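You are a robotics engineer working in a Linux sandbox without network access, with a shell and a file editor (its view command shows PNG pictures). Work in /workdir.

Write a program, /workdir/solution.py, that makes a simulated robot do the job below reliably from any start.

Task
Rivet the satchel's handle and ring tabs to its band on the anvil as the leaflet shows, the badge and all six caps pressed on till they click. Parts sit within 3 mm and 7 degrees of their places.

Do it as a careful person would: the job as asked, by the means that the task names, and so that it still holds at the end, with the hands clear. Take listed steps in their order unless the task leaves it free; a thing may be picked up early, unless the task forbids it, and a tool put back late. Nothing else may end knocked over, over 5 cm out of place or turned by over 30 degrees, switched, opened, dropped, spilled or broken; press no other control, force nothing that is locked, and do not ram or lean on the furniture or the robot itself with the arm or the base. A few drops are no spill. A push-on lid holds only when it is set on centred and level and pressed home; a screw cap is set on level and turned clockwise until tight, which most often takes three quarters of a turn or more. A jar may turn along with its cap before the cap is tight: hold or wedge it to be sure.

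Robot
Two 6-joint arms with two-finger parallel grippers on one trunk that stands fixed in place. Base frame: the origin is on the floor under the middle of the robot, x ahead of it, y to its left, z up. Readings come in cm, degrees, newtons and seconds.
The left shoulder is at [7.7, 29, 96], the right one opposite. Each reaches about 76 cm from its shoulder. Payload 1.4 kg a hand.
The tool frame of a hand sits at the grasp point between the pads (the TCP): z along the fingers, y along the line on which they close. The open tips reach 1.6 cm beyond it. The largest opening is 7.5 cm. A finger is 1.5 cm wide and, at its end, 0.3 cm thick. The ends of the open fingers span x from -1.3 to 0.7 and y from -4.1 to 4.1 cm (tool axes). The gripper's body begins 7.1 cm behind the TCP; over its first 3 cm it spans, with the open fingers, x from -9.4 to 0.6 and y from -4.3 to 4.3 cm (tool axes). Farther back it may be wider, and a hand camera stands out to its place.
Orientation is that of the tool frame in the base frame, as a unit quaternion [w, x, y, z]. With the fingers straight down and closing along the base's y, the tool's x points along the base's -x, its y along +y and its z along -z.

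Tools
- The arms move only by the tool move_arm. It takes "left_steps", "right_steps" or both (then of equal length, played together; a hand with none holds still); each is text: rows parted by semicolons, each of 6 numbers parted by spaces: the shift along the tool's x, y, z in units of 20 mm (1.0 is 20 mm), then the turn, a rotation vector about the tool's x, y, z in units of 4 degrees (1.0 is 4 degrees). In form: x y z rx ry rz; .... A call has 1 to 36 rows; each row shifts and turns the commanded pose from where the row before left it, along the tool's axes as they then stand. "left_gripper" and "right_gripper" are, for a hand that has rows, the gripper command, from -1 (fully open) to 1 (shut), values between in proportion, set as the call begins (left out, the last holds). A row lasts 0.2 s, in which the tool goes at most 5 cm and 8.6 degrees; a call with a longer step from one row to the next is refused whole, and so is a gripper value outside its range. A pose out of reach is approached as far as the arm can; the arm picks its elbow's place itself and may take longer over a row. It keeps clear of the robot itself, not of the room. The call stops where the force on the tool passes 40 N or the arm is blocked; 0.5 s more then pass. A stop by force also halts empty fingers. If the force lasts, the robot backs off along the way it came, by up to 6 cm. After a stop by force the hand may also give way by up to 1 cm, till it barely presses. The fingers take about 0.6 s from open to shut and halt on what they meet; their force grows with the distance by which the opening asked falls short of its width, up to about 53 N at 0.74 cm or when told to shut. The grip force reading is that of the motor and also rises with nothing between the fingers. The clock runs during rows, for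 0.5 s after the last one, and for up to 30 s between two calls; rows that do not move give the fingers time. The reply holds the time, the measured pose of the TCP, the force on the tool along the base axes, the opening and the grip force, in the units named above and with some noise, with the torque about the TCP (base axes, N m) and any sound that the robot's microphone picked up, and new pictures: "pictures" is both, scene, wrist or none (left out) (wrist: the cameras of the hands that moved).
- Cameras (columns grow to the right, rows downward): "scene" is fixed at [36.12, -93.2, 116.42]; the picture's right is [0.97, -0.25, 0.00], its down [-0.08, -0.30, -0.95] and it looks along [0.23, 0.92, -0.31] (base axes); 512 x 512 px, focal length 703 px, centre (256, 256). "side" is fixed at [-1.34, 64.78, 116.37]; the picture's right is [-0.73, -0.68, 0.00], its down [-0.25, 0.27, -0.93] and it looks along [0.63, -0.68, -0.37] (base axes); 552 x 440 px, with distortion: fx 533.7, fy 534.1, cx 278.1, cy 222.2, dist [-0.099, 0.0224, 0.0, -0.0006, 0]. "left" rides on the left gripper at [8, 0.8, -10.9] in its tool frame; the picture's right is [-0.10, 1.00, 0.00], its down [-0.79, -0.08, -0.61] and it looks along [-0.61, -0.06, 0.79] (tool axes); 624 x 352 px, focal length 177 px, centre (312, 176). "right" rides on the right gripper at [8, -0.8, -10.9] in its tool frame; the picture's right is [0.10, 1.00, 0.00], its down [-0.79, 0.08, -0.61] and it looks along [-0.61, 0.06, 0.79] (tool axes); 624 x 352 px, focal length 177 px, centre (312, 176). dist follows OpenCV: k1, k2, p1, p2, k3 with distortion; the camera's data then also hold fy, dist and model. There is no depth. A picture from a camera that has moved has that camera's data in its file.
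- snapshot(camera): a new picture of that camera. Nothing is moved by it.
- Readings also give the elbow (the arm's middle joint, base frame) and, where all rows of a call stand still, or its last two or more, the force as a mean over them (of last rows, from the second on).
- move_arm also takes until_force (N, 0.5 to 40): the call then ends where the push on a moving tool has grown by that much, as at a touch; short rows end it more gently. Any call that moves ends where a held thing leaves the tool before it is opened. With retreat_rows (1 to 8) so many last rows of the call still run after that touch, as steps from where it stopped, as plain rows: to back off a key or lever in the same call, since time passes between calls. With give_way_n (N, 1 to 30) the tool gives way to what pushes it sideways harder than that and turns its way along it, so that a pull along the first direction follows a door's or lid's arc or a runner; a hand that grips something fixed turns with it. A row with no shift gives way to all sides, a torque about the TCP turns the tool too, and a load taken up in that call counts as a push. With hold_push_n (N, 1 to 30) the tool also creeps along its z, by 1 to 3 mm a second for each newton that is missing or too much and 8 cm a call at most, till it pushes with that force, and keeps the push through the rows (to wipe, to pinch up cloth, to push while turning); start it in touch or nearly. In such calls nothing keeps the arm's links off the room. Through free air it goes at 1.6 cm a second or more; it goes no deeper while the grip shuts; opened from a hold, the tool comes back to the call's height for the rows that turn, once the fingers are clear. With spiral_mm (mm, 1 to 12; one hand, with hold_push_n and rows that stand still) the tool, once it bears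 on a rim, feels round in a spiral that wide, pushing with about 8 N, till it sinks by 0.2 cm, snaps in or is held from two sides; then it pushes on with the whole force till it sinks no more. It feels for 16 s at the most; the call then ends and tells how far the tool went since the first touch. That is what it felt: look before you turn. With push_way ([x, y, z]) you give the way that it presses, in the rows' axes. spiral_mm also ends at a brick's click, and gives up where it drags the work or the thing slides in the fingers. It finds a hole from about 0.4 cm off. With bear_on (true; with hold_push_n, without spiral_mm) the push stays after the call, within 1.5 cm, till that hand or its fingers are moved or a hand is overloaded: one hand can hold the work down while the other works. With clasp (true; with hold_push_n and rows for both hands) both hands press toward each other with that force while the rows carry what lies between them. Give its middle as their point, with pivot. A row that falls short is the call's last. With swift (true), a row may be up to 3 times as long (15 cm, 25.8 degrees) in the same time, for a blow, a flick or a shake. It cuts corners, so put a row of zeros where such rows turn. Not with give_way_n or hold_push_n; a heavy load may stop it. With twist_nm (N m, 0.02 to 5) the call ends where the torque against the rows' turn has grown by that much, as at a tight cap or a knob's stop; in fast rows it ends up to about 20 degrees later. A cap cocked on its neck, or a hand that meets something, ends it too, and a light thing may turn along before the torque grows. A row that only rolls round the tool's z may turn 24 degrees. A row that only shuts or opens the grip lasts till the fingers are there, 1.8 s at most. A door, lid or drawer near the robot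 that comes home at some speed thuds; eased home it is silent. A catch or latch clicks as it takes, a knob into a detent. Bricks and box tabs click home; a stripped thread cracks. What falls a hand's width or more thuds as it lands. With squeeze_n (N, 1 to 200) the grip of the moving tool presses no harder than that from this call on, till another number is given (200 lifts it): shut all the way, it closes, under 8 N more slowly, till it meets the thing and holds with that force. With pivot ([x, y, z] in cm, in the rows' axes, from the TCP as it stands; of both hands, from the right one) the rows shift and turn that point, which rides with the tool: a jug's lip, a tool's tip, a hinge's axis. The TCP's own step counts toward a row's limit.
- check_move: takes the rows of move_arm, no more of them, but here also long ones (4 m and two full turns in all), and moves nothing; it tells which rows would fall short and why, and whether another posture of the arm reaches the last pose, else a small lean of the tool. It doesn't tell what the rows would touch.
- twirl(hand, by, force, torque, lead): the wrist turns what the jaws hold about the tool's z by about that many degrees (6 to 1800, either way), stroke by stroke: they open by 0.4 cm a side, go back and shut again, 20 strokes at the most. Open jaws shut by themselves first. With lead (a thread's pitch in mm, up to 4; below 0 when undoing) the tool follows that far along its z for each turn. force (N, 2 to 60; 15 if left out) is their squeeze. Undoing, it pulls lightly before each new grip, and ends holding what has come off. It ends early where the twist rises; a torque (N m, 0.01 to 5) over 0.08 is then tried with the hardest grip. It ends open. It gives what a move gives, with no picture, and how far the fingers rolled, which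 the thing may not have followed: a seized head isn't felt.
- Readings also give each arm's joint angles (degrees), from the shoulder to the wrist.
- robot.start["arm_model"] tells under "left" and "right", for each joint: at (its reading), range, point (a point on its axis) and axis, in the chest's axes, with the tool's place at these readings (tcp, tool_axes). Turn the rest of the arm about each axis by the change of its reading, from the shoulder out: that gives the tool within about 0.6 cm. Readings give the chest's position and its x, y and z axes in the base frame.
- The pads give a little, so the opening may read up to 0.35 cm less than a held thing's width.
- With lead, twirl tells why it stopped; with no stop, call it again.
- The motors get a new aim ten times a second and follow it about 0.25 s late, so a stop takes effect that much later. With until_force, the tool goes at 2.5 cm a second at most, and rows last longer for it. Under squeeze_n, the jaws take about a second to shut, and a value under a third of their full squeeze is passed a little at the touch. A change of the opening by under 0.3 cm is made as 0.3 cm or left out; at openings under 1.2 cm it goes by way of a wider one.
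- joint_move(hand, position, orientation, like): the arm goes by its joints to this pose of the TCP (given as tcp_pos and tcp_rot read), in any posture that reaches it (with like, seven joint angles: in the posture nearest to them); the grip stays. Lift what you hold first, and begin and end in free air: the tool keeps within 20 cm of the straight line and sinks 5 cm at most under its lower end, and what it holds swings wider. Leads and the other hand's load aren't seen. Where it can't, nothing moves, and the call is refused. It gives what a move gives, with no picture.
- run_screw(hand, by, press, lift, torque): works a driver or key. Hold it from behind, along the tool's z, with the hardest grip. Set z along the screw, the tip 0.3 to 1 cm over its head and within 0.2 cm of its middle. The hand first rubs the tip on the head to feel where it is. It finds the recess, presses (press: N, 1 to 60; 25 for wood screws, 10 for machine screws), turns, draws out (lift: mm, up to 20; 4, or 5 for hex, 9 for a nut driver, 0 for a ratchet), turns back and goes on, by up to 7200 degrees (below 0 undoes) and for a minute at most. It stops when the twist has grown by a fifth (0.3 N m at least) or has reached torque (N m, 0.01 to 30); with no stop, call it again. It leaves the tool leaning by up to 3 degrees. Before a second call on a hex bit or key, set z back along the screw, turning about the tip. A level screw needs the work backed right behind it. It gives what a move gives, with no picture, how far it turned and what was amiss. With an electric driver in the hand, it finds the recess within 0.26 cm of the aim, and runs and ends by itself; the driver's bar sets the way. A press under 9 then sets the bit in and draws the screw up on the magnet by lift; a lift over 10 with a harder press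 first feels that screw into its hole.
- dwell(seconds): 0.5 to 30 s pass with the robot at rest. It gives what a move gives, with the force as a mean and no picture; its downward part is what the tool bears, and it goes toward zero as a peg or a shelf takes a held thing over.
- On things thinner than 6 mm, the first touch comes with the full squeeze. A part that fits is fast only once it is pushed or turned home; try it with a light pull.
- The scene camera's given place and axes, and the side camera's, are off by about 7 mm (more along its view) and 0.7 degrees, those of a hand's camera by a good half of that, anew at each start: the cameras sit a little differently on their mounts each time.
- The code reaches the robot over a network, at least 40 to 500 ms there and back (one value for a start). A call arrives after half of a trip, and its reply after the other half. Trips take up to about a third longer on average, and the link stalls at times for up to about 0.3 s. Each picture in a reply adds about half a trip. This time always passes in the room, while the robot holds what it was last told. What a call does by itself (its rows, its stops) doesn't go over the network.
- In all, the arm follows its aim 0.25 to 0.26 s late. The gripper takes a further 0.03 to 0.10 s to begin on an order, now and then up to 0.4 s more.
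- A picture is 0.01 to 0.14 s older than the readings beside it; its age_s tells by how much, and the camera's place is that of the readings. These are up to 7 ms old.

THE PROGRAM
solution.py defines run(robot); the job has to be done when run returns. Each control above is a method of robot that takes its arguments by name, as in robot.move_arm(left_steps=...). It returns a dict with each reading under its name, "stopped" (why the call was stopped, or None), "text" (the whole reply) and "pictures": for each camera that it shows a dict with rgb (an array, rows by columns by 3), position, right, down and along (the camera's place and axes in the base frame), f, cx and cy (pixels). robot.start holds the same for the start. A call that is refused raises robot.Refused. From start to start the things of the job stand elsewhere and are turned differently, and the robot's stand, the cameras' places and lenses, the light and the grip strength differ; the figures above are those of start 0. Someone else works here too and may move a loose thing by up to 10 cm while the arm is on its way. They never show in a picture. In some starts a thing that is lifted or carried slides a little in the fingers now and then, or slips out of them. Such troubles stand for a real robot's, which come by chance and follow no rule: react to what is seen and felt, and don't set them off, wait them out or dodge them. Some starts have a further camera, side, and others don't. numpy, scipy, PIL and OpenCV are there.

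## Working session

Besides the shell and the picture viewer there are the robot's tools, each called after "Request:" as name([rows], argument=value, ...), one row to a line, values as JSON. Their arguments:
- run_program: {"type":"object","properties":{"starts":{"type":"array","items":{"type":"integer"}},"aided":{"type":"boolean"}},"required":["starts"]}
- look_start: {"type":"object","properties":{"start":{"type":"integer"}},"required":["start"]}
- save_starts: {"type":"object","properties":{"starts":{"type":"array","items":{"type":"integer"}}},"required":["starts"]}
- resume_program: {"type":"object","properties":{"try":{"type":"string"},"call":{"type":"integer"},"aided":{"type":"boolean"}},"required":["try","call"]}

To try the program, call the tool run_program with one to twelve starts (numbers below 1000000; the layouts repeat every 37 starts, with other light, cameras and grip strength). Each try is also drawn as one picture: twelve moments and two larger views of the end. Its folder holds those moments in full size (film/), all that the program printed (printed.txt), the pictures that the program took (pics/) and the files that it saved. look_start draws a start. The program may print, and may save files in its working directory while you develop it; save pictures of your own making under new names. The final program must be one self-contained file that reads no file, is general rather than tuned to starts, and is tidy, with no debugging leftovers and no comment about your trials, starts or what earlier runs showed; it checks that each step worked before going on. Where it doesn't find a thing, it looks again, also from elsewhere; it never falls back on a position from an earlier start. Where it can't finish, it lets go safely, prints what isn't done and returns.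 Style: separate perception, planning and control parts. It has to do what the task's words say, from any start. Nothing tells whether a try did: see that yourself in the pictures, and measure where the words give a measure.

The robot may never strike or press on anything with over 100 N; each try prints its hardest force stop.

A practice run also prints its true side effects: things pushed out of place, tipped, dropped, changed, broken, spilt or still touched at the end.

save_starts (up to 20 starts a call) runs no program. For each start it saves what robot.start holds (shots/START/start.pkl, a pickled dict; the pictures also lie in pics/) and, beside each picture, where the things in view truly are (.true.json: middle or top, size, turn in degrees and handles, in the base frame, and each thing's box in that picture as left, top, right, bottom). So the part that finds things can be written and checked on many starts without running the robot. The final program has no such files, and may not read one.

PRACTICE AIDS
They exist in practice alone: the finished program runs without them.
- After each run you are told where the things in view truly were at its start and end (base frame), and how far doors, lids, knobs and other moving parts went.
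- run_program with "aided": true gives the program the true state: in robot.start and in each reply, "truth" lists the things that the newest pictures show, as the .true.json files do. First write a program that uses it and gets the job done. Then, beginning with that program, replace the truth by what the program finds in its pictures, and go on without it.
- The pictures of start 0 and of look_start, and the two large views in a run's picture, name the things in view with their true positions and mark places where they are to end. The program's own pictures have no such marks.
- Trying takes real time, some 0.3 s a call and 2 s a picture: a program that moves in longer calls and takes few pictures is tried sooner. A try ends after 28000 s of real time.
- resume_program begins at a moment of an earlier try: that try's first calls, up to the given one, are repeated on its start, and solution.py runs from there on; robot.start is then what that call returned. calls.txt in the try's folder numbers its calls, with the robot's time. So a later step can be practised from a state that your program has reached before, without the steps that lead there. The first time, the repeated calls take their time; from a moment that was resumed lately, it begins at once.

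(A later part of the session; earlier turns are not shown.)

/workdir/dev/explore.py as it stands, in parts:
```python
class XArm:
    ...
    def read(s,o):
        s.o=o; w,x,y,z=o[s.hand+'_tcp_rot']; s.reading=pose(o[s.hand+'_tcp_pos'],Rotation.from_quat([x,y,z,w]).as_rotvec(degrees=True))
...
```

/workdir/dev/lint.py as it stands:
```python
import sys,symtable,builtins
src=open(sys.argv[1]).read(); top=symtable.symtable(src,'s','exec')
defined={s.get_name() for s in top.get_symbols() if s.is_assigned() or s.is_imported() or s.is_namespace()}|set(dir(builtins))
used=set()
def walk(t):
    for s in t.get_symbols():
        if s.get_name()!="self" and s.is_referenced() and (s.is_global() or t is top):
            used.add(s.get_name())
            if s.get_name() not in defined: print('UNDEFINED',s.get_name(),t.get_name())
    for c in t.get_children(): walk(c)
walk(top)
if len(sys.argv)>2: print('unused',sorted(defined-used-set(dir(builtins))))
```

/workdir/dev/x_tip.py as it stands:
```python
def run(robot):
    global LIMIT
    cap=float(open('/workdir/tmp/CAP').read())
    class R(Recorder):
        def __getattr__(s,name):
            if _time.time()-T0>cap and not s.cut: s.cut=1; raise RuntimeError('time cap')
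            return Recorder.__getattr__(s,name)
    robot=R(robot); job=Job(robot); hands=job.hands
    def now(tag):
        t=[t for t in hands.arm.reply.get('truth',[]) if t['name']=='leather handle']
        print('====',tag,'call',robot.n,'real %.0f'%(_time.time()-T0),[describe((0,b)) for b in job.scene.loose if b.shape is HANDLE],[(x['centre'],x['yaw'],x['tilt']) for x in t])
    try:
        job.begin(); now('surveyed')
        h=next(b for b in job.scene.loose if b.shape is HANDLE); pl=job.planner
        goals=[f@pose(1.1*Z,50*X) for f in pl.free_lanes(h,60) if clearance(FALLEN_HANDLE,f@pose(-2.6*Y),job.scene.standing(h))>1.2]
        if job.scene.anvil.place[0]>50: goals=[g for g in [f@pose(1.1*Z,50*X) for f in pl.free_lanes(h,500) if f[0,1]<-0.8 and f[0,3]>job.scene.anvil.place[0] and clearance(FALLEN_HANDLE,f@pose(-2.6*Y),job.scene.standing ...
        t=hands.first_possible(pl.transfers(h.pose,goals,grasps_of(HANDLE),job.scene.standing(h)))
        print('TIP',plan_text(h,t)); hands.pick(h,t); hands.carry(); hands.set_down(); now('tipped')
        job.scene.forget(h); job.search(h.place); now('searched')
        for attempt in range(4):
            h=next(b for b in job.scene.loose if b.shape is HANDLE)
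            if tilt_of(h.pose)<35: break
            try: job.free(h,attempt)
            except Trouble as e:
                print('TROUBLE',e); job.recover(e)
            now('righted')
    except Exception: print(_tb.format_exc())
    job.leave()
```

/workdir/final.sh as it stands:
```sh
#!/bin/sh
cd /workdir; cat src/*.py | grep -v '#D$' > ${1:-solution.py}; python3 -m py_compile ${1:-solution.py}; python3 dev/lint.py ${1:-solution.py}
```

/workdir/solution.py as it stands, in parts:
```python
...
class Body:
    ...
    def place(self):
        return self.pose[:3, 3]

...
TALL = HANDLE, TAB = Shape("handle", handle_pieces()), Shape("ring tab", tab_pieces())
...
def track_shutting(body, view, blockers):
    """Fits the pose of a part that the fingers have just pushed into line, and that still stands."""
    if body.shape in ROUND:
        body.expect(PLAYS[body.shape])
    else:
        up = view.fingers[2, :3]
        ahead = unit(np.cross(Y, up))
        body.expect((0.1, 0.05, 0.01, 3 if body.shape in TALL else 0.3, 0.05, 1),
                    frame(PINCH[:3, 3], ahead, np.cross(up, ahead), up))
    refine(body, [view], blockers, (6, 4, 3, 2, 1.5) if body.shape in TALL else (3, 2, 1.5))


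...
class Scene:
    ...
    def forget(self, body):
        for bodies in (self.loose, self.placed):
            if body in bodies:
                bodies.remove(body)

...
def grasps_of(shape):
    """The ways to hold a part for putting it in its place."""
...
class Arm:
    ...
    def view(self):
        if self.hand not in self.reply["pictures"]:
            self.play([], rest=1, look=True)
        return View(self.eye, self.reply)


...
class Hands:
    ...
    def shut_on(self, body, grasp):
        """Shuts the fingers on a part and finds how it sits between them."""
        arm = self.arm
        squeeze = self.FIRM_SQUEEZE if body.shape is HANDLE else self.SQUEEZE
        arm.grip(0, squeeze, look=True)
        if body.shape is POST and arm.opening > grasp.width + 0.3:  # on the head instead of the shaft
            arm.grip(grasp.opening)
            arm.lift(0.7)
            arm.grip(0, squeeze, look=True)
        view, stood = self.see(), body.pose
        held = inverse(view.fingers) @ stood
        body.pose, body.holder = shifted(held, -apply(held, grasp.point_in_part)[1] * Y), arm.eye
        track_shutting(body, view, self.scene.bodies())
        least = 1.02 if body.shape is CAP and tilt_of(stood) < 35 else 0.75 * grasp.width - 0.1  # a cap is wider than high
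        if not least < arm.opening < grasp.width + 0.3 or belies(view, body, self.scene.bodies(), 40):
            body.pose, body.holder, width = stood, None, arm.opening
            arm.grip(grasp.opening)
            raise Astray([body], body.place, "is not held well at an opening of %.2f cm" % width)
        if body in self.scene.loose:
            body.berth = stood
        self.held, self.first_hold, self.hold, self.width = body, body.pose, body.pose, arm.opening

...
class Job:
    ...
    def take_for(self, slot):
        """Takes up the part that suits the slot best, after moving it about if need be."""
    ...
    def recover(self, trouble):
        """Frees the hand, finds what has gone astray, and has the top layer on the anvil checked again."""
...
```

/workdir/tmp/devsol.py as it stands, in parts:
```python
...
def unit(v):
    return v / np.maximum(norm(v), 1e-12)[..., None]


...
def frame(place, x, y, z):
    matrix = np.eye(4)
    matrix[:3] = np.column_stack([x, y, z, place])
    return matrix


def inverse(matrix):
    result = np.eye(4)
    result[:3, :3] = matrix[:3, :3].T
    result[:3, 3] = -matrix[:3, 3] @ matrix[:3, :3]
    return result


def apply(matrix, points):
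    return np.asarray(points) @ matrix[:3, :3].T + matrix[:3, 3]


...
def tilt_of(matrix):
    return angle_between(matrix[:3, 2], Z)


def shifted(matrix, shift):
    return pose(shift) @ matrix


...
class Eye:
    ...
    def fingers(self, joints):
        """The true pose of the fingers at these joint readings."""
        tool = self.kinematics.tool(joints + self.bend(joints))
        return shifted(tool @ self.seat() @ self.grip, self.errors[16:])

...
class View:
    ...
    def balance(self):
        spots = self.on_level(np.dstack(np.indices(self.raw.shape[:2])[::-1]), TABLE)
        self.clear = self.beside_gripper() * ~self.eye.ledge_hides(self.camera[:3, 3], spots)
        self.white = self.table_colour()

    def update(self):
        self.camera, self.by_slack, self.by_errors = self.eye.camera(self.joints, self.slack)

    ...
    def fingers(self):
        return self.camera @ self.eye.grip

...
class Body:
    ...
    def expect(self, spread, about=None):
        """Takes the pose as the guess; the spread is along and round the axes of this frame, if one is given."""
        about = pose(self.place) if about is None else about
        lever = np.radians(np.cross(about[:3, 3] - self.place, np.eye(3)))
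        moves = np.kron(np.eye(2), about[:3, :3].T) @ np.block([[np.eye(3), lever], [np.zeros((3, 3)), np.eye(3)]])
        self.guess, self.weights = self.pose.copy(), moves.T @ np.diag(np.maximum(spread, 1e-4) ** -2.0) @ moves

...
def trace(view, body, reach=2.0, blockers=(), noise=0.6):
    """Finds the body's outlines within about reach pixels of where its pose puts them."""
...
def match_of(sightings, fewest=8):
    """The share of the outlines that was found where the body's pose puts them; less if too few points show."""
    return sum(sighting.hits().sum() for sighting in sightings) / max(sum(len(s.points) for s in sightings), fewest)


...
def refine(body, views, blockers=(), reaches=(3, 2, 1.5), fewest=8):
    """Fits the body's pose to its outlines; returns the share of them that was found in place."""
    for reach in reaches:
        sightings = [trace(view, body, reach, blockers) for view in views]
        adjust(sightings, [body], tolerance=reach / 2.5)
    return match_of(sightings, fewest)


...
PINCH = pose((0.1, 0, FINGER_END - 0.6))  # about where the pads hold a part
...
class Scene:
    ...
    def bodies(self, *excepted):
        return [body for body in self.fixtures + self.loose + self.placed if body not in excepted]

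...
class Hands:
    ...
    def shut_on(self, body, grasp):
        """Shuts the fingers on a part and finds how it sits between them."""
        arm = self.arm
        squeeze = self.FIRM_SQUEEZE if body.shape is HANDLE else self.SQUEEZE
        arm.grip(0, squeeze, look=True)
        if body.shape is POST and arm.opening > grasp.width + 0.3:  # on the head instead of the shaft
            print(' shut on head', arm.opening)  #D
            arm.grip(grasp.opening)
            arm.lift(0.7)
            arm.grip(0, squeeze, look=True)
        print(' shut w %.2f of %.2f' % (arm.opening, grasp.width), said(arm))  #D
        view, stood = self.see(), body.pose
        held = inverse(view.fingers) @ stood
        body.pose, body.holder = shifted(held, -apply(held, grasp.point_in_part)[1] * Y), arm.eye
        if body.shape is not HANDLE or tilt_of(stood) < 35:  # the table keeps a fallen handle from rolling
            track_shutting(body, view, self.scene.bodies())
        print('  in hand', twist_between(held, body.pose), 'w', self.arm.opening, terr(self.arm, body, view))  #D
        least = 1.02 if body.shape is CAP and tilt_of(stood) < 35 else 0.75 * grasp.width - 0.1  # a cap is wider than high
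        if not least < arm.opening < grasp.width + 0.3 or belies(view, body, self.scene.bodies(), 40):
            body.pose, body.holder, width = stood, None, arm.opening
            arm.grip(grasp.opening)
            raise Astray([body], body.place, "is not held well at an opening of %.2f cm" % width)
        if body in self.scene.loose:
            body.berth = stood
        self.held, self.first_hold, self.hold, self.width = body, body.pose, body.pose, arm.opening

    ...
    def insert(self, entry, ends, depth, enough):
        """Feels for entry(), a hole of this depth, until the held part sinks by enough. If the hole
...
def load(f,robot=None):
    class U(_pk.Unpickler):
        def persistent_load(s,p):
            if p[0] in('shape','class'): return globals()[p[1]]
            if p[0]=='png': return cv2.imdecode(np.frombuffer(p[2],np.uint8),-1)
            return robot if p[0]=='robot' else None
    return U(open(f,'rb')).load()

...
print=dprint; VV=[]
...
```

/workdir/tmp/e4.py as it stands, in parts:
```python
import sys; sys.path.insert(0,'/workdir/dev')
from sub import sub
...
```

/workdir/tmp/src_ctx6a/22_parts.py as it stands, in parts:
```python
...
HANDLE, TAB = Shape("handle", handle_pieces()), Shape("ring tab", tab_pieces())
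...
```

```bash
cd /workdir; cp tmp/final_066.py solution.py; for s in 302 310 303 311; do echo "=========== $s"; sed -n '/==== tipped/,$p' runs/068_start$s/dev.txt | grep -v "^rivets\|belies\|^STOCK\|^ANVIL\|at grasp\|cand handle 0 \[\]" | cut -c1-190 | awk '!/refused/ || ++n<4' | head -50; grep -c leant runs/068_start$s/log.txt; grep leant runs/068_start$s/log.txt | sort | uniq -c; done
```

```text
=========== 302
==== tipped call 120 real 310 ['handle [54.3 10.9 75.1] t50 0.00'] [([51.1, 12.0, 75.0], -104.0, 96)]
  cand handle 0 [(array([51., 12.]), 1.41)]
==== searched call 127 real 325 ['handle [53.4 11.3 75.2] t94 0.00'] [([51.1, 12.0, 75.0], -104.0, 96)]
RELAY handle [53.4 11.3 75.2]->[54.1 -7.1 74.3] left cost 4.3 tilt 10->72 az 76->-90 at [-0.1 -0.6  4.4] tilt 94 -> 12
 seen [-0.13 -0.02 -0.03  0.   -0.    0.44] [0.84, 0.82, 0.82, 0.81] T [51.1, 12.0, 75.0] y-104 t96
 shut w 1.70 of 1.72 []
  in hand [ 0.   -0.36  0.    0.    0.    0.  ] w 1.7 T-est [ 0.13  0.22 -0.  ] t96/94
  in hand [0.39, 0.73, 0.61, 0.64] [-0.07 -0.04 -0.16  6.23  4.66 -0.54] w 1.7 T-est [ 0.38 -0.1   0.07] t15/18
  in hand [0.79] [-0.03  0.02 -0.    0.25 -1.09 -0.76] w 1.7 T-est [ 0.31 -0.07  0.08] t8/11
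  cand handle 0 [(array([55., -8.]), 1.58)]
==== righted call 161 real 378 ['handle [54.6 -7.6 74. ] t0 0.00'] [([54.9, -7.3, 76.7], 86.0, 0)]
0
=========== 310
0
=========== 303
0
=========== 311
==== tipped call 124 real 330 ['handle [56.5  9.  75.1] t50 0.00'] [([53.8, 8.9, 75.0], 90.0, 96)]
  cand handle 0 [(array([53.,  9.]), 1.55)]
==== searched call 131 real 344 ['handle [55.5  9.  75.2] t94 0.00'] [([53.8, 8.9, 75.0], 90.0, 96)]
RELAY handle [55.5  9.  75.2]->[28.1  0.  75.2] left cost 17.2 tilt 22->22 az 90->-90 at [-0.  -0.3  4.6] tilt 94 -> 94
 seen [ 0.01 -0.24 -0.02  0.   -0.   -0.34] [0.85, 0.84, 0.85, 0.85] T [53.8, 8.9, 75.0] y90 t96
 shut w 1.69 of 1.72 []
  in hand [0.   0.02 0.   0.   0.   0.  ] w 1.69 T-est [0.6  0.19 0.12] t98/94
TROUBLE the handle near x = 55.5, y = 8.7 is not held well at an opening of 1.69 cm
Setback at 512 s: the handle near x = 55.5, y = 8.7 is not held well at an opening of 1.69 cm.
  cand handle 0 [(array([53.,  9.]), 1.67)]
==== righted call 149 real 377 ['handle [55.3  9.3 75.2] t94 0.00'] [([53.6, 8.9, 75.0], 95.0, 96)]
RELAY handle [55.3  9.3 75.2]->[33.   9.7 75.2] left cost 28.4 tilt 28->28 az -85->-75 at [ 0.2 -0.2  4.5] tilt 94 -> 94
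 seen [ 0.1  -0.27 -0.01  0.   -0.   -0.49] [0.65, 0.64, 0.65, 0.65] T [53.6, 8.9, 75.0] y95 t96
 shut w 1.64 of 1.72 []
  in hand [0.   0.01 0.   0.   0.   0.  ] w 1.64 T-est [0.44 0.13 0.13] t99/94
  in hand [0.75, 0.8, 0.78, 0.64] [-0.02 -0.12 -0.2  -3.35  1.82  1.07] w 1.64 T-est [ 0.82 -0.38  0.01] t99/97
  in hand [0.75, 0.65, 0.73, 0.64] [-0.09 -0.07 -0.06 -0.86 -1.06  1.39] w 1.64 T-est [ 0.91 -0.32  0.01] t95/95
  cand handle 0 [(array([31.,  9.]), 1.61), (array([31., 12.]), 0.85)]
==== righted call 177 real 426 ['handle [33.   9.7 75.2] t94 0.00'] [([31.4, 8.9, 75.0], 105.0, 96)]
RELAY handle [33.   9.7 75.2]->[58.6 -9.  74.3] right cost 1.9 tilt 10->72 az 105->-60 at [-0.1 -0.6  4.4] tilt 94 -> 12
 seen [0.17 0.09 0.01 0.   0.   0.52] [0.89, 0.89, 0.74, 0.9] T [31.4, 8.9, 75.0] y105 t96
 shut w 1.73 of 1.72 []
  in hand [ 0.   -0.21  0.    0.    0.    0.  ] w 1.73 T-est [ 0.49  0.   -0.05] t96/94
TROUBLE the handle near x = 33.1, y = 9.8 is not held well at an opening of 1.73 cm
Setback at 641 s: the handle near x = 33.1, y = 9.8 is not held well at an opening of 1.73 cm.
  cand handle 0 [(array([31.,  9.]), 1.46)]
==== righted call 199 real 470 ['handle [33.  10.2 75.2] t94 0.00'] [([31.5, 9.2, 75.0], 108.0, 96)]
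RELAY handle [33.  10.2 75.2]->[58.6 -9.  74.3] right cost 3.0 tilt 26->74 az 108->-60 at [-0.2 -0.3  4.4] tilt 94 -> 12
 seen [0.2  0.23 0.01 0.   0.   0.52] [0.71, 0.83, 0.83, 0.83] T [31.5, 9.2, 75.0] y108 t96
 shut w 1.71 of 1.72 []
  in hand [0.   0.19 0.   0.   0.   0.  ] w 1.71 T-est [ 0.53 -0.14  0.1 ] t97/94
TROUBLE the handle near x = 33.1, y = 10.4 is not held well at an opening of 1.71 cm
Setback at 707 s: the handle near x = 33.1, y = 10.4 is not held well at an opening of 1.71 cm.
  cand handle 0 [(array([30., 10.]), 1.3)]
==== righted call 220 real 514 ['handle [32.5 10.6 75.2] t94 0.00'] [([31.2, 9.4, 75.0], 113.0, 96)]
0
```

```bash
cd /workdir; for s in 310 303; do echo "=========== $s"; sed -n '/==== surveyed/,$p' runs/068_start$s/dev.txt | cut -c1-200 | tail -22; done; grep -A2 "shut w" runs/068_start311/dev.txt | cut -c1-120; grep -A2 "shut w" runs/068_start302/dev.txt | cut -c1-120;  grep -h -A2 "shut w 1.[6-9]" runs/067_start*/dev.txt | grep belies
```

```text
=========== 310
==== surveyed call 104 real 271 ['handle [58.8  8.9 74. ] t0 0.00'] [([59.4, 8.9, 76.7], -83.0, 0)]
TIP handle [58.8  8.9 74. ]->[60.  -3.1 75.1] right cost 8.7 tilt 60->45 az 97->60 at [ 0.6 -0.4  4. ]
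 seen [ 0.26 -0.09  0.05 -0.    0.   -0.62] [0.8, 0.8, 0.8, 0.42] T [59.4, 8.9, 76.7] y-83 t0
  belies 219 0.82
 at grasp err [-0.07  0.04  0.07  0.1  -0.09 -0.19] [0.28 0.34 0.11]
 shut w 1.65 of 1.72 []
  in hand [-0.35  0.4  -0.28 -6.35 -2.12  3.42] w 1.65 T-est [0.78 0.12 0.03] t1/6
  belies 269 0.36
Traceback (most recent call last):
  File "solution.py", line 3124, in run
    print('TIP',plan_text(h,t)); hands.pick(h,t); hands.carry(); hands.set_down(); now('tipped')
                                 ~~~~~~~~~~^^^^^
  File "solution.py", line 2385, in pick
    self.shut_on(body, transfer.grasp)
    ~~~~~~~~~~~~^^^^^^^^^^^^^^^^^^^^^^
  File "solution.py", line 2424, in shut_on
    raise Astray([body], body.place, "is not held well at an opening of %.2f cm" % width)
<run_path>.Astray: the handle near x = 59.1, y = 8.8 is not held well at an opening of 1.65 cm

=========== 303
==== surveyed call 125 real 316 ['handle [62.8 -0.1 74. ] t0 0.00'] [([63.5, 0.3, 76.7], 94.0, 0)]
TIP handle [62.8 -0.1 74. ]->[59.9 20.7 75.1] left cost 8.1 tilt 60->45 az -86->-60 at [-0.6 -0.4  4. ]
 seen [0.04 0.19 0.02 0.   0.   0.21] [0.75, 0.89, 0.86, 0.89] T [63.5, 0.3, 76.7] y94 t0
  belies 207 0.88
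 at grasp err [ 0.02 -0.09 -0.06 -0.03 -0.13 -0.07] [-0.78  0.36  0.29]
 shut w 1.69 of 1.72 []
  in hand [-0.25 -0.32 -0.15  3.9  -1.16 -2.35] w 1.69 T-est [1.07 0.26 0.17] t1/4
  belies 262 0.35
Traceback (most recent call last):
  File "solution.py", line 3124, in run
    print('TIP',plan_text(h,t)); hands.pick(h,t); hands.carry(); hands.set_down(); now('tipped')
                                 ~~~~~~~~~~^^^^^
  File "solution.py", line 2385, in pick
    self.shut_on(body, transfer.grasp)
    ~~~~~~~~~~~~^^^^^^^^^^^^^^^^^^^^^^
  File "solution.py", line 2424, in shut_on
    raise Astray([body], body.place, "is not held well at an opening of %.2f cm" % width)
<run_path>.Astray: the handle near x = 62.9, y = 0.1 is not held well at an opening of 1.69 cm

 shut w 1.53 of 1.72 []
  in hand [ 0.03 -0.01  0.    0.16  0.02 -0.04] w 1.53 T-est [ 0.83 -0.03  0.16] t0/0
  belies 177 0.97
--
 shut w 1.69 of 1.72 []
  in hand [0.   0.02 0.   0.   0.   0.  ] w 1.69 T-est [0.6  0.19 0.12] t98/94
  belies 209 0.21
--
 shut w 1.64 of 1.72 []
  in hand [0.   0.01 0.   0.   0.   0.  ] w 1.64 T-est [0.44 0.13 0.13] t99/94
  belies 216 0.40
--
 shut w 1.73 of 1.72 []
  in hand [ 0.   -0.21  0.    0.    0.    0.  ] w 1.73 T-est [ 0.49  0.   -0.05] t96/94
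  belies 176 0.26
--
 shut w 1.71 of 1.72 []
  in hand [0.   0.19 0.   0.   0.   0.  ] w 1.71 T-est [ 0.53 -0.14  0.1 ] t97/94
  belies 202 0.14
 shut w 1.52 of 1.72 []
  in hand [ 0.02 -0.13 -0.04  2.02  0.   -0.11] w 1.52 T-est [ 0.32 -0.08  0.14] t0/2
  belies 186 0.89
--
 shut w 1.70 of 1.72 []
  in hand [ 0.   -0.36  0.    0.    0.    0.  ] w 1.7 T-est [ 0.13  0.22 -0.  ] t96/94
  belies 203 0.43
  belies 214 0.67
  belies 190 0.73
  belies 174 0.94
  belies 214 0.59
  belies 219 0.64
  belies 212 0.56
  belies 178 0.93
```

```bash
cd /workdir; cat > tmp/t_shut.py <<'E'
import sys,time,glob,re,copy; sys.path.insert(0,'/workdir/tmp')
import devsol; from devsol import *
import builtins; print=builtins.print; devsol.print=lambda *a,**k:None
for d in sorted(glob.glob('/workdir/runs/06[78]_start*')):
    for n in re.findall(r"## (\d+) move_arm \{'squeeze_n': 50",open(d+'/log.txt').read()):
        S=load(d+'/v/%04d.pkl'%int(n)); v=S['v']; sc=S['sc']
        b=[b for b in sc.loose if b.shape is HANDLE][0]
        if tilt_of(b.pose)<35: continue
        v.update(); v.balance()
        held=inverse(v.fingers)@b.pose; p0=shifted(held,-apply(held,(0,0,4.46))[1]*Y); b.holder=v.eye
        out=[]
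        for spread in ((0.1,0.05,0.01,3,0.05,1),(0.1,0.05,0.01,0.3,0.05,1),(0.2,0.1,0.05,0.5,0.3,2),(0.2,0.1,0.05,1,0.3,2)):
            b.pose=p0; up=v.fingers[2,:3]; ahead=unit(np.cross(Y,up))
            b.expect(spread,frame(PINCH[:3,3],ahead,np.cross(up,ahead),up))
            refine(b,[v],sc.bodies(),(6,4,3,2,1.5))
            out.append('%.2f t%3.0f'%(match_of([trace(v,b,1.5,sc.bodies())]),tilt_of(v.fingers@b.pose)))
        print(d[-12:],n,' | '.join(out),[t['tilt'] for t in S['truth'] if t['name']=='leather handle'],flush=True)
E
timeout 60 python3 tmp/t_shut.py
```

```text
067_start302 144 0.65 t 94 | 0.67 t 94 | 0.65 t 94 | 0.67 t 95 [97]
067_start302 218 0.71 t 95 | 0.75 t 94 | 0.81 t 95 | 0.80 t 95 [96]
067_start303 150 0.59 t106 | 0.66 t 94 | 0.69 t 95 | 0.65 t 98 [97]
067_start303 182 0.63 t106 | 0.64 t 94 | 0.63 t 95 | 0.58 t103 [97]
067_start305 140 0.56 t105 | 0.67 t 94 | 0.68 t 95 | 0.57 t102 [96]
067_start310 129 0.93 t 96 | 0.88 t 94 | 0.91 t 95 | 0.93 t 95 [96]
068_start302 138 0.70 t 95 | 0.68 t 94 | 0.70 t 94 | 0.69 t 95 [96]
068_start311 140 0.61 t 91 | 0.60 t 94 | 0.60 t 94 | 0.60 t 94 [98]
068_start311 158 0.74 t100 | 0.65 t 97 | 0.73 t 98 | 0.66 t 99 [99]
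068_start311 189 0.87 t 96 | 0.88 t 95 | 0.90 t 95 | 0.89 t 96 [96]
068_start311 210 0.46 t 90 | 0.46 t 94 | 0.50 t 93 | 0.46 t 91 [97]
```

```bash
cd /workdir; python3 - <<'E'
import sys; sys.path.insert(0,'/workdir/dev'); from sub import sub
sub('50','''        if body.shape is not HANDLE or tilt_of(stood) < 35:  # the table keeps a fallen handle from rolling
            track_shutting(body, view, self.scene.bodies())
''','''        track_shutting(body, view, self.scene.bodies())
''')
sub('23','''        body.expect((0.1, 0.05, 0.01, 3 if body.shape in TALL else 0.3, 0.05, 1),
''','''        rocks = body.shape in TALL and tilt_of(view.fingers @ body.pose) < 35
        body.expect((0.1, 0.05, 0.01, 3 if rocks else 0.3, 0.05, 1),
''')
s=open('dev/x_tip.py').read()
s=''.join(l for l in s.splitlines(True) if 'anvil.place[0]>50' not in l)
a=s.index("        job.scene.forget(h); job.search"); b=s.index("    except Exception: print(_tb")
s=s[:a]+'''        job.scene.forget(h); slot=next(x for x in job.slots if x.shape is HANDLE)
        relay=job.relay
        def noted(body,transfers):
            relay(body,transfers); now('relayed '+body.shape.name)
        job.relay=noted
        for attempt in range(3):
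            try:
                job.take_for(slot); now('TAKEN'); break
            except Trouble as e:
                job.recover(e); now('recovered')
'''+s[b:]
open('dev/x_tip.py','w').write(s)
E
./final.sh tmp/final_069.py; diff tmp/final_066.py tmp/final_069.py; echo 570 > tmp/CAP; cat tmp/final_069.py dev/harness.py dev/dbg.py dev/x_tip.py > solution.py; python3 -m py_compile solution.py
```

```text
782,783c782,784
< def handle_pieces():
<     run = np.linspace(-1, 1, 15)
---
> def arch(count):
>     """Points of the middle line of the handle's arch in its x-z plane, and the arch's radius at each."""
>     run = np.linspace(-1, 1, count)
785c786,789
<     path = np.c_[6.26 * run + 0.49 * np.sin(run * np.pi), 4.46 * swell]
---
>     return np.c_[6.26 * run + 0.49 * np.sin(run * np.pi), 4.46 * swell], 0.475 + 0.385 * swell
> 
> 
> def handle_pieces():
787c791
<     return [*feet, *holes(POST_PLACES[1:5], 0.28, FOOT_THICKNESS, ANY), *tube(path, 0.475 + 0.385 * swell, BROWN)]
---
>     return [*feet, *holes(POST_PLACES[1:5], 0.28, FOOT_THICKNESS, ANY), *tube(*arch(15), BROWN)]
800a805,807
> ON_SIDE = resting(HANDLE, pose(turn=94 * X))  # how the handle lies when it has fallen over
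> FALLEN_HANDLE = Shape("handle", [Piece(apply(ON_SIDE, piece.corners), piece.look) for piece in HANDLE.solids])
> 
925a933,942
> def round_fallen_handle(inner, outer):
>     feet = [(side * x, FOOT_THICKNESS / 2) for side in (-1, 1) for x in np.arange(6.4, 10.3, 0.2)]
>     spine = KDTree(apply(ON_SIDE, np.vstack([arch(80)[0], feet]) @ [X, Z])[:, :2])
> 
>     def inside(along, across):
>         distance = spine.query(np.dstack([along, across]))[0]
>         return (inner <= distance) & (distance < outer)
>     return inside
> 
> 
939a957,958
>     FALLEN_HANDLE: ([(1, "brown", 1.0, round_fallen_handle(0, 0.45)), (-1, "brown", 1.0, round_fallen_handle(2, 2.8))],
>                     np.arange(0, 360, 4), 13.5),
1048c1067,1068
<         body.expect((0.1, 0.05, 0.01, 3 if body.shape in TALL else 0.3, 0.05, 1),
---
>         rocks = body.shape in TALL and tilt_of(view.fingers @ body.pose) < 35
>         body.expect((0.1, 0.05, 0.01, 3 if rocks else 0.3, 0.05, 1),
1373c1393
< MERITS = {ANVIL: 1.0, BLOCK: 1.2, BAND: 1.3, STRIP: 1.0, HANDLE: 1.0, BADGE: 1.3, TAB: 1.0}
---
> MERITS = {ANVIL: 1.0, BLOCK: 1.2, BAND: 1.3, STRIP: 1.0, HANDLE: 1.0, FALLEN_HANDLE: 1.1, BADGE: 1.3, TAB: 1.0}
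1420a1441,1446
> def find_fallen_handle(scene, plan):
>     fallen = scene.missing(HANDLE) and find_large(plan, FALLEN_HANDLE, [ON_TABLE], scene)
>     if fallen:
>         scene.loose.append(Body(HANDLE, fallen.pose @ ON_SIDE, FLAT))
> 
> 
1664a1691,1706
> def fallen_handle_grasps(body):
>     """The ways to hold a handle that lies on its side by the top of its arch, with the fingertips down at the table."""
>     top, grasps, opening = apply(body.pose, 4.46 * Z), [], 2.7
>     for turn, tilt, lean in itertools.product((0, 180), range(-32, 41, 8), range(-20, 21, 5)):
>         fingers = pinch(top, heading(body.pose[:3, 0]) + turn, tilt, 0.1, 0, lean)
>         depth = (apply(fingers, gripper(opening).corners)[:, 2].min() - TABLE - 0.03) / -fingers[2, 2]
>         if depth > 0.2:
>             grasps.append(Grasp(inverse(body.pose) @ fingers @ pose(depth * Z), 1.72, opening, 15 * (0.8 - depth) ** 2))
>     return grasps
> 
> 
> # The pose in which a handle that is being stood up is let go, and the room that the low wrist then needs.
> ROCKING = pose(0.33 * Z, 12 * X)
> WRIST = Shape("wrist", [Piece([(x, y, z) for x in (-6, 6) for y, z in ((5, 1.2), (28, 5.5), (28, 16), (5, 16))])])
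> 
> 
1842,1843c1884,1885
<     def free_lanes(self, body):
<         """The poses for a long part on the bare table that have the most room round them."""
---
>     def free_lanes(self, body, count=40):
>         """So many poses for a long part on the bare table that have the most room round them."""
1847c1889
<         return poses[np.argsort(-self.room(body, spines).min(1))[:40]]
---
>         return poses[np.argsort(-self.room(body, spines).min(1))[:count]]
1892c1934
<         """Yields the ways to turn a fallen small part onto its base or, if it lies on its top,
---
>         """Yields the ways to turn a fallen part onto its base or, if it lies on its top,
1893a1936,1937
>         if body.shape is HANDLE:
>             return self.handle_rightings(body, 5 + detour_cost)
1903a1948,1975
>     def handle_stands(self, lanes, obstacles):
>         """The poses in which a handle that is being stood up can be let go, and their costs for each arm:
>         the hand is then low, and should point away from its shoulder."""
>         def free(lane):
>             x, y, _ = apply(inverse(self.scene.bench) @ lane, WRIST.corners).T
>             return x.max() < self.BACK and y.max() < self.LEFT and all(
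>                 clearance(shape, lane, obstacles) > 0.5 for shape in (WRIST, HANDLE))
> 
>         lanes = list(filter(free, lanes))
>         swings = np.array([[angle_between(lane[:3, 1], (eye.kinematics.base - lane[:3, 3]) * [1, 1, 0]) for lane in lanes]
>                            for eye in self.eyes])
>         return [lane @ ROCKING for lane in lanes], np.where(swings < 45, (swings / 20) ** 2, np.inf)
> 
>     def handle_rightings(self, body, detour_cost):
>         """Yields the ways to turn a fallen handle so nearly upright that it rocks onto its feet, with the hand
>         steep enough to keep the forearm off the table, and the ways to lay it where that is done more easily."""
>         obstacles, lanes, grasps = self.scene.standing(body), self.free_lanes(body, 600), fallen_handle_grasps(body)
>         stands, costs = self.handle_stands(lanes, obstacles)
>         steep = [grasp for grasp in grasps if (ROCKING @ grasp.fingers)[2, 2] < -0.26]
>         if not (stands and steep):
>             return iter(())
>         options = [self.transfers(body.pose, stands, steep, obstacles, costs)]
>         layings = [lane @ ON_SIDE for lane in lanes[:200] if clearance(FALLEN_HANDLE, lane, obstacles) > 1.4]
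>         if layings:
>             detours = self.prospects(layings, stands, steep, costs) + detour_cost
>             options.append(self.transfers(body.pose, layings, grasps, obstacles, detours))
>         return heapq.merge(*options, key=lambda transfer: transfer.cost)
> 
2477c2549,2553
<         arm.grip(self.width + 0.9)
---
>         if abs(arm.fingers[2, 1]) > 0.8:  # one finger is under the part, and would lift it
>             arm.grip(self.width + 1.6)
>             arm.reach(arm.fingers @ pose(-3.5 * Z), 0.5)
>         else:
>             arm.grip(self.width + 0.9)
2566a2643
>         find_fallen_handle(self.scene, plan)
2625c2702,2705
<         if body.shape in SMALL and not self.examine(body):
---
>         if body.shape is HANDLE and tilt_of(self.hands.transfer.start) > 35:
>             self.scene.forget(body)
>             self.search(body.place)
>         elif body.shape in SMALL and not self.examine(body):
```

Request:
run_program(starts=[310,303,311,305], aided=true)

```text
start 310: the program ran to its end; ended at 538 s after 150 calls; force stops 0; side effects: none; picture: runs/069_start310/film.png
truly, at the start (base frame, cm): stiffening strip middle [50.4, 38.4, 76.1], turned -14.0 degrees; leather band middle [48.7, 31.9, 76.2], turned -14.0 degrees; rivet post middle [36.5, 14.9, 74.8], turned 69.0 degrees; rivet post middle [36.1, -13.7, 74.8], turned 177.0 degrees; rivet post middle [34.7, -6.5, 74.8], turned -138.0 degrees; rivet post middle [37.7, -8.7, 74.8], turned 9.0 degrees; rivet post middle [48.5, 4.5, 74.8], turned 120.0 degrees; leather handle middle [59.4, 8.9, 76.7], turned -83.0 degrees; ring tab middle [38.3, -1.9, 75.5], turned 132.0 degrees; ring tab middle [42.6, 5.8, 75.5], turned -120.0 degrees; rivet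 cap middle [67.0, -16.8, 74.5], turned -40.0 degrees; rivet cap middle [59.3, -12.4, 74.5], turned -99.0 degrees; rivet cap middle [50.1, 11.6, 75.3], turned 173.0 degrees; rivet cap middle [65.8, 9.5, 74.5], turned -81.0 degrees; rivet cap middle [42.4, -13.3, 75.7], turned 35.0 degrees; rivet cap middle [69.7, 0.5, 74.5], turned 109.0 degrees
truly, at the end (base frame, cm): stiffening strip middle [50.4, 38.4, 76.1], turned -14.0 degrees; leather band middle [48.7, 31.9, 76.2], turned -14.0 degrees; rivet post middle [36.5, 14.9, 74.8], turned 69.0 degrees; rivet post middle [47.5, -2.7, 74.8], turned 107.0 degrees; rivet post middle [36.1, -13.7, 74.8], turned 177.0 degrees; rivet post middle [34.7, -6.5, 74.8], turned -138.0 degrees; rivet post middle [37.7, -8.7, 74.8], turned 9.0 degrees; rivet post middle [48.5, 4.5, 74.8], turned 120.0 degrees; leather handle middle [62.4, 9.8, 75.0], turned -80.0 degrees; ring tab middle [38.3, -1.9, 75.5], turned 132.0 degrees; ring tab middle [42.6, 5.8, 75.5], turned -120.0 degrees; rivet cap middle [67.0, -16.8, 74.5], turned -40.0 degrees; rivet cap middle [59.3, -12.4, 74.5], turned -99.0 degrees; rivet cap middle [50.1, 11.6, 75.3], turned 173.0 degrees; rivet cap middle [65.8, 9.5, 74.5], turned -81.0 degrees; rivet cap middle [42.4, -13.3, 75.7], turned 35.0 degrees

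start 303: the program ran to its end; ended at 598 s after 197 calls; force stops 0; side effects: none; picture: runs/069_start303/film.png
truly, at the start (base frame, cm): stiffening strip middle [44.3, 39.3, 76.1], turned 12.0 degrees; leather band middle [45.7, 32.8, 76.2], turned 12.0 degrees; rivet post middle [37.2, 10.5, 74.8], turned 62.0 degrees; rivet post middle [57.4, -6.5, 74.4], turned -132.0 degrees; rivet post middle [40.3, -3.3, 74.8], turned 109.0 degrees; rivet post middle [37.4, -11.5, 74.8], turned 33.0 degrees; rivet post middle [45.4, -0.2, 74.8], turned -57.0 degrees; leather handle middle [63.5, 0.3, 76.7], turned 94.0 degrees; ring tab middle [58.0, 16.5, 75.5], turned 52.0 degrees; ring tab middle [35.8, 23.4, 75.5], turned -38.0 degrees; rivet cap middle [68.0, -18.3, 74.5], turned -59.0 degrees; rivet cap middle [51.4, -19.7, 75.7], turned 27.0 degrees; rivet cap middle [34.9, -0.3, 74.5], turned -149.0 degrees; rivet cap middle [41.2, 0.0, 74.5], turned 137.0 degrees; rivet cap middle [44.9, 16.5, 74.5], turned -36.0 degrees; rivet cap middle [58.8, -20.8, 74.5], turned -113.0 degrees
truly, at the end (base frame, cm): stiffening strip middle [44.3, 39.3, 76.1], turned 12.0 degrees; leather band middle [45.7, 32.8, 76.2], turned 12.0 degrees; rivet post middle [37.2, 10.5, 74.8], turned 62.0 degrees; rivet post middle [40.3, -3.3, 74.8], turned 109.0 degrees; rivet post middle [37.4, -11.5, 74.8], turned 33.0 degrees; rivet post middle [45.4, -0.2, 74.8], turned -57.0 degrees; leather handle middle [38.7, -11.9, 76.7], turned 59.0 degrees; ring tab middle [58.0, 16.5, 75.5], turned 52.0 degrees; ring tab middle [35.8, 23.4, 75.5], turned -38.0 degrees; rivet cap middle [68.0, -18.3, 74.5], turned -59.0 degrees; rivet cap middle [51.4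, -19.7, 75.7], turned 27.0 degrees; rivet cap middle [34.9, -0.3, 74.5], turned -149.0 degrees; rivet cap middle [41.2, 0.0, 74.5], turned 137.0 degrees; rivet cap middle [44.9, 16.5, 74.5], turned -36.0 degrees; rivet cap middle [58.8, -20.8, 74.5], turned -113.0 degrees; oval badge middle [46.7, 5.9, 75.6], turned -111.0 degrees

start 311: the program ran to its end; ended at 465 s after 120 calls; force stops 0; side effects: none; picture: runs/069_start311/film.png
truly, at the start (base frame, cm): stiffening strip middle [39.9, 36.8, 76.1], turned 4.0 degrees; leather band middle [40.4, 30.1, 76.2], turned 4.0 degrees; rivet post middle [27.4, -22.0, 74.8], turned 50.0 degrees; rivet post middle [28.4, -3.2, 74.8], turned 104.0 degrees; leather handle middle [56.0, 9.3, 76.7], turned -96.0 degrees; ring tab middle [60.7, 25.2, 75.5], turned 120.0 degrees; ring tab middle [34.1, 11.8, 75.5], turned 37.0 degrees; rivet cap middle [52.5, 0.7, 74.5], turned -21.0 degrees; rivet cap middle [40.1, 1.3, 74.5], turned 163.0 degrees; rivet cap middle [33.4, -12.6, 75.7], turned 139.0 degrees; rivet cap middle [38.6, 10.2, 74.5], turned 112.0 degrees; oval badge middle [38.5, -4.0, 75.6], turned -69.0 degrees; strap rest middle [40.1, 33.3, 75.0], turned -86.0 degrees; badge rest middle [38.5, -4.0, 74.7], turned -69.0 degrees; thumb nut middle [38.5, 51.0, 75.1], turned -90.0 degrees; rivet block middle [41.0, -15.3, 74.6], turned -90.0 degrees
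truly, at the end (base frame, cm): stiffening strip middle [39.9, 36.8, 76.1], turned 4.0 degrees; leather band middle [40.4, 30.1, 76.2], turned 4.0 degrees; rivet post middle [27.4, -22.0, 74.8], turned 50.0 degrees; rivet post middle [28.4, -3.2, 74.8], turned 104.0 degrees; rivet post middle [63.9, 1.7, 74.8], turned -58.0 degrees; leather handle middle [53.4, 8.7, 78.3], turned -167.0 degrees; ring tab middle [60.7, 25.2, 75.5], turned 120.0 degrees; ring tab middle [34.1, 11.8, 75.5], turned 37.0 degrees; rivet cap middle [52.5, 0.7, 74.5], turned -21.0 degrees; rivet cap middle [51.0, -6.6, 74.5], turned 31.0 degrees; rivet cap middle [40.1, 1.3, 74.5], turned 163.0 degrees; rivet cap middle [33.4, -12.6, 75.7], turned 139.0 degrees; rivet cap middle [38.6, 10.2, 74.5], turned 112.0 degrees; oval badge middle [38.5, -4.0, 75.6], turned -69.0 degrees; thumb nut middle [38.5, 51.0, 75.1], turned -90.0 degrees; strap rest middle [40.1, 33.3, 75.0], turned -86.0 degrees

start 305: the program ran to its end; ended at 639 s after 201 calls; force stops 0; side effects: none; picture: runs/069_start305/film.png
truly, at the start (base frame, cm): stiffening strip middle [40.8, 40.4, 76.1], turned 7.0 degrees; leather band middle [41.6, 33.8, 76.2], turned 7.0 degrees; rivet post middle [42.7, 1.9, 74.8], turned -130.0 degrees; rivet post middle [41.6, -4.3, 74.8], turned 162.0 degrees; rivet post middle [33.8, 1.6, 74.8], turned 122.0 degrees; rivet post middle [31.4, -15.5, 74.8], turned -118.0 degrees; rivet post middle [54.4, -14.4, 74.8], turned -57.0 degrees; leather handle middle [56.2, 13.7, 76.7], turned -89.0 degrees; ring tab middle [64.2, 20.8, 75.5], turned 132.0 degrees; ring tab middle [58.9, -2.1, 75.5], turned -59.0 degrees; rivet cap middle [60.9, 2.4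, 74.5], turned -132.0 degrees; rivet cap middle [41.0, 16.7, 74.5], turned -15.0 degrees; rivet cap middle [53.7, -6.0, 74.5], turned 3.0 degrees; rivet cap middle [31.9, 12.2, 74.5], turned 161.0 degrees; rivet cap middle [61.4, -9.7, 74.5], turned -165.0 degrees; oval badge middle [38.9, 10.2, 75.6], turned -117.0 degrees
truly, at the end (base frame, cm): stiffening strip middle [40.8, 40.4, 76.1], turned 7.0 degrees; leather band middle [41.6, 33.8, 76.2], turned 7.0 degrees; rivet post middle [42.7, 1.9, 74.8], turned -130.0 degrees; rivet post middle [41.6, -4.3, 74.8], turned 162.0 degrees; rivet post middle [33.8, 1.6, 74.8], turned 122.0 degrees; rivet post middle [45.4, -5.2, 75.6], turned -173.0 degrees; rivet post middle [31.4, -15.5, 74.8], turned -118.0 degrees; rivet post middle [54.4, -14.4, 74.8], turned -57.0 degrees; leather handle middle [33.9, -8.9, 76.7], turned -137.0 degrees; ring tab middle [64.2, 20.8, 75.5], turned 132.0 degrees; ring tab middle [58.9, -2.1, 75.5], turned -59.0 degrees; rivet cap middle [60.9, 2.4, 74.5], turned -132.0 degrees; rivet cap middle [41.0, 16.7, 74.5], turned -15.0 degrees; rivet cap middle [53.7, -6.0, 74.5], turned 3.0 degrees; rivet cap middle [51.8, 16.3, 74.5], turned -40.0 degrees; rivet cap middle [31.9, 12.2, 74.5], turned 161.0 degrees
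```

```bash
cd /workdir; cp tmp/final_066.py solution.py; for s in 310 303 311 305; do echo "=========== $s"; cut -c1-200 runs/069_start$s/dev.txt | head -40; grep "leant\|out of reach" runs/069_start$s/log.txt | cut -c1-150 | sort | uniq -c; done
```

```text
=========== 310
==== surveyed call 137 real 348 ['handle [58.8  8.9 74. ] t0 0.00'] [([59.4, 8.9, 76.7], -83.0, 0)]
TIP handle [58.8  8.9 74. ]->[64.  18.  75.1] left cost 1.3 tilt 29->42 az -83->60 at [-0.4 -0.2  3.7]
Traceback (most recent call last):
  File "solution.py", line 3073, in run
    print('TIP',plan_text(h,t)); hands.pick(h,t); hands.carry(); hands.set_down(); now('tipped')
                                                  ~~~~~~~~~~~^^
  File "solution.py", line 2432, in carry
    self.check_hold(self.visit(self.carrying(shifted(self.transfer.goal, 3 * Z + aside))))
                    ~~~~~~~~~~^^^^^^^^^^^^^^^^^^^^^^^^^^^^^^^^^^^^^^^^^^^^^^^^^^^^^^^^^^^
  File "solution.py", line 2318, in visit
    self.go(target, look=True, **options)
    ~~~~~~~^^^^^^^^^^^^^^^^^^^^^^^^^^^^^^
  File "solution.py", line 2274, in go
    self.arm.travel(target, *self.headroom(), **options)
    ~~~~~~~~~~~~~~~^^^^^^^^^^^^^^^^^^^^^^^^^^^^^^^^^^^^^
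  File "solution.py", line 2155, in travel
    raise (Trouble if self.reply["stopped"] else FellShort)("the %s arm was stopped on its way" % self.hand)
<run_path>.Trouble: the left arm was stopped on its way

=========== 303
==== surveyed call 115 real 309 ['handle [62.8 -0.1 74. ] t0 0.00'] [([63.5, 0.3, 76.7], 94.0, 0)]
TIP handle [62.8 -0.1 74. ]->[63.9 23.6 75.1] left cost 3.4 tilt 41->36 az -86->90 at [-0.4 -0.4  3.8]
==== tipped call 134 real 340 ['handle [64.  23.8 75.1] t50 0.00'] [([61.3, 24.2, 75.0], -90.0, 96)]
==== relayed handle call 173 real 410 ['handle [ 37.8 -12.2  74. ] t0 0.00'] [([38.6, -11.8, 76.7], 59.0, 0)]
==== TAKEN call 182 real 428 ['handle [ 1.6 -0.5  4.7] t159 0.00'] [([38.3, -11.4, 78.2], 60.0, 0)]
      1 left hand out of reach, approached as far as the arm can: row 4 (row 4: the arm would meet the robot's body; short by 0.5 cm and 0.0 degrees)
=========== 311
==== surveyed call 106 real 304 ['handle [55.1  9.4 74. ] t0 0.00'] [([56.0, 9.3, 76.7], -96.0, 0)]
TIP handle [55.1  9.4 74. ]->[56.6  9.  75.1] left cost 0.4 tilt 9->43 az 84->-90 at [-0.1 -0.1  3.6]
Traceback (most recent call last):
  File "solution.py", line 3073, in run
    print('TIP',plan_text(h,t)); hands.pick(h,t); hands.carry(); hands.set_down(); now('tipped')
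                                                  ~~~~~~~~~~~^^
  File "solution.py", line 2432, in carry
    self.check_hold(self.visit(self.carrying(shifted(self.transfer.goal, 3 * Z + aside))))
                    ~~~~~~~~~~^^^^^^^^^^^^^^^^^^^^^^^^^^^^^^^^^^^^^^^^^^^^^^^^^^^^^^^^^^^
  File "solution.py", line 2318, in visit
    self.go(target, look=True, **options)
    ~~~~~~~^^^^^^^^^^^^^^^^^^^^^^^^^^^^^^
  File "solution.py", line 2274, in go
    self.arm.travel(target, *self.headroom(), **options)
    ~~~~~~~~~~~~~~~^^^^^^^^^^^^^^^^^^^^^^^^^^^^^^^^^^^^^
  File "solution.py", line 2155, in travel
    raise (Trouble if self.reply["stopped"] else FellShort)("the %s arm was stopped on its way" % self.hand)
<run_path>.Trouble: the left arm was stopped on its way

=========== 305
==== surveyed call 112 real 308 ['handle [55.5 14.1 74. ] t0 0.00'] [([56.2, 13.7, 76.7], -89.0, 0)]
TIP handle [55.5 14.1 74. ]->[58.8 24.4 75.1] left cost 0.4 tilt 9->43 az 92->-105 at [-0.1 -0.1  3.6]
==== tipped call 137 real 350 ['handle [58.8 24.3 75.1] t50 0.00'] [([55.8, 24.8, 75.0], 74.0, 96)]
==== relayed handle call 178 real 423 ['handle [33.2 -8.9 74. ] t0 0.00'] [([33.8, -9.0, 76.7], -136.0, 0)]
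==== TAKEN call 187 real 442 ['handle [ 0.4 -0.4  4.9] t172 0.00'] [([33.6, -8.6, 78.4], -136.0, 1)]
      1 left hand out of reach, approached as far as the arm can: row 7 (row 7: joint 4 at its end (1 is at the shoulder); short by 0.6 cm and 1.0 degrees)
```

```bash
cd /workdir; python3 - <<'E'
import re
for s in (310,311):
    T=open(f'runs/069_start{s}/log.txt').read().split('## ')[1:]
    k=max(i for i,t in enumerate(T) if "'squeeze_n': 50" in t.split('\n')[0])
    print('=====',s)
    for t in T[k:k+5]:
        L=t.split('\n'); d=dict(l.split(': ',1) for l in L[1:] if ': ' in l)
        print(L[0][:60],d.get('left_tcp_pos'),d.get('left_ft_force'),d.get('left_grip_width'),[l[:170] for l in L[1:] if l and not l.startswith(('left_','right_','chest','time','stops so','left joints','right joints'))])
E
cp tmp/final_069.py solution.py; python3 -m py_compile solution.py; python3 dev/lint.py solution.py
grep -n "#D\|open(\|pickle\|truth\|/workdir" solution.py; grep -n "print(" solution.py; grep -n "^def run" -A14 solution.py; awk 'length>130' solution.py | wc -l
python3 - <<'E'
import importlib.util, numpy as np
def L(n,f):
    s=importlib.util.spec_from_file_location(n,f); m=importlib.util.module_from_spec(s); s.loader.exec_module(m); return m
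a,b=L('a','/workdir/tmp/final_066.py'),L('b','/workdir/solution.py')
print('handle model unchanged:',np.allclose(a.HANDLE.corners,b.HANDLE.corners))
for sh in (b.POST,b.CAP,b.STRIP,b.BAND,b.BADGE,b.TAB,b.HANDLE):
    g=b.grasps_of(sh); print(sh.name,'grasps that use the new release:',sum(abs(x.fingers[2,1])>0.8 for x in g),'of',len(g))
E
```

```text
===== 310
145 move_arm {'squeeze_n': 50, 'left_gripper': 1.0, 'picture [59.34, 8.94, 79.06] [-0.9, 1.3, 0.6] 1.53 []
146 move_arm {}  [58.87, 9.04, 80.34] [-1.0, 0.0, -0.5] 1.53 []
147 move_arm {'pictures': 'wrist'}  [58.8, 10.37, 84.52] [1.6, -0.8, 0.4] 0.0 ['stopped in row 6 (left hand): the held thing left the tool; the commanded pose is now the measured one']
148 move_arm {}  [58.67, 10.36, 86.88] [0.7, -0.7, 0.0] 0.0 []
149 move_arm {}  [58.79, 10.44, 90.35] [-1.0, 1.0, -0.5] 0.0 []
===== 311
115 move_arm {'squeeze_n': 50, 'left_gripper': 1.0, 'picture [56.0, 8.36, 79.78] [-0.8, -0.6, 1.1] 1.51 []
116 move_arm {}  [55.65, 8.56, 81.3] [0.3, 0.7, -0.9] 1.51 []
117 move_arm {}  [52.21, 7.94, 89.59] [2.7, -0.4, -0.4] 0.0 ['stopped in row 17 (left hand): the held thing left the tool; the commanded pose is now the measured one']
118 move_arm {}  [52.15, 7.98, 92.41] [-0.3, 0.5, 0.1] 0.0 []
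119 move_arm {}  [52.32, 7.97, 95.78] [-0.5, 0.6, -0.4] 0.0 []
2624:        print("Setback at %.0f s: %s." % (self.hands.arm.reply["time_s"], setback))
2967:        print("Stopped: %s." % trouble)
2971:            print("Not done: %s." % slot)
2962:def run(robot):
2963-    job = Job(robot)
2964-    try:
2965-        job.work()
2966-    except Exception as trouble:  # whatever it is, the hands have to let go and get clear
2967-        print("Stopped: %s." % trouble)
2968-    job.leave()
2969-    for slot in job.slots:
2970-        if not slot.done:
2971-            print("Not done: %s." % slot)
0
handle model unchanged: True
post grasps that use the new release: 0 of 1032
cap grasps that use the new release: 0 of 528
strip grasps that use the new release: 0 of 3864
band grasps that use the new release: 0 of 3864
badge grasps that use the new release: 0 of 76
ring tab grasps that use the new release: 0 of 76
handle grasps that use the new release: 76 of 646
```

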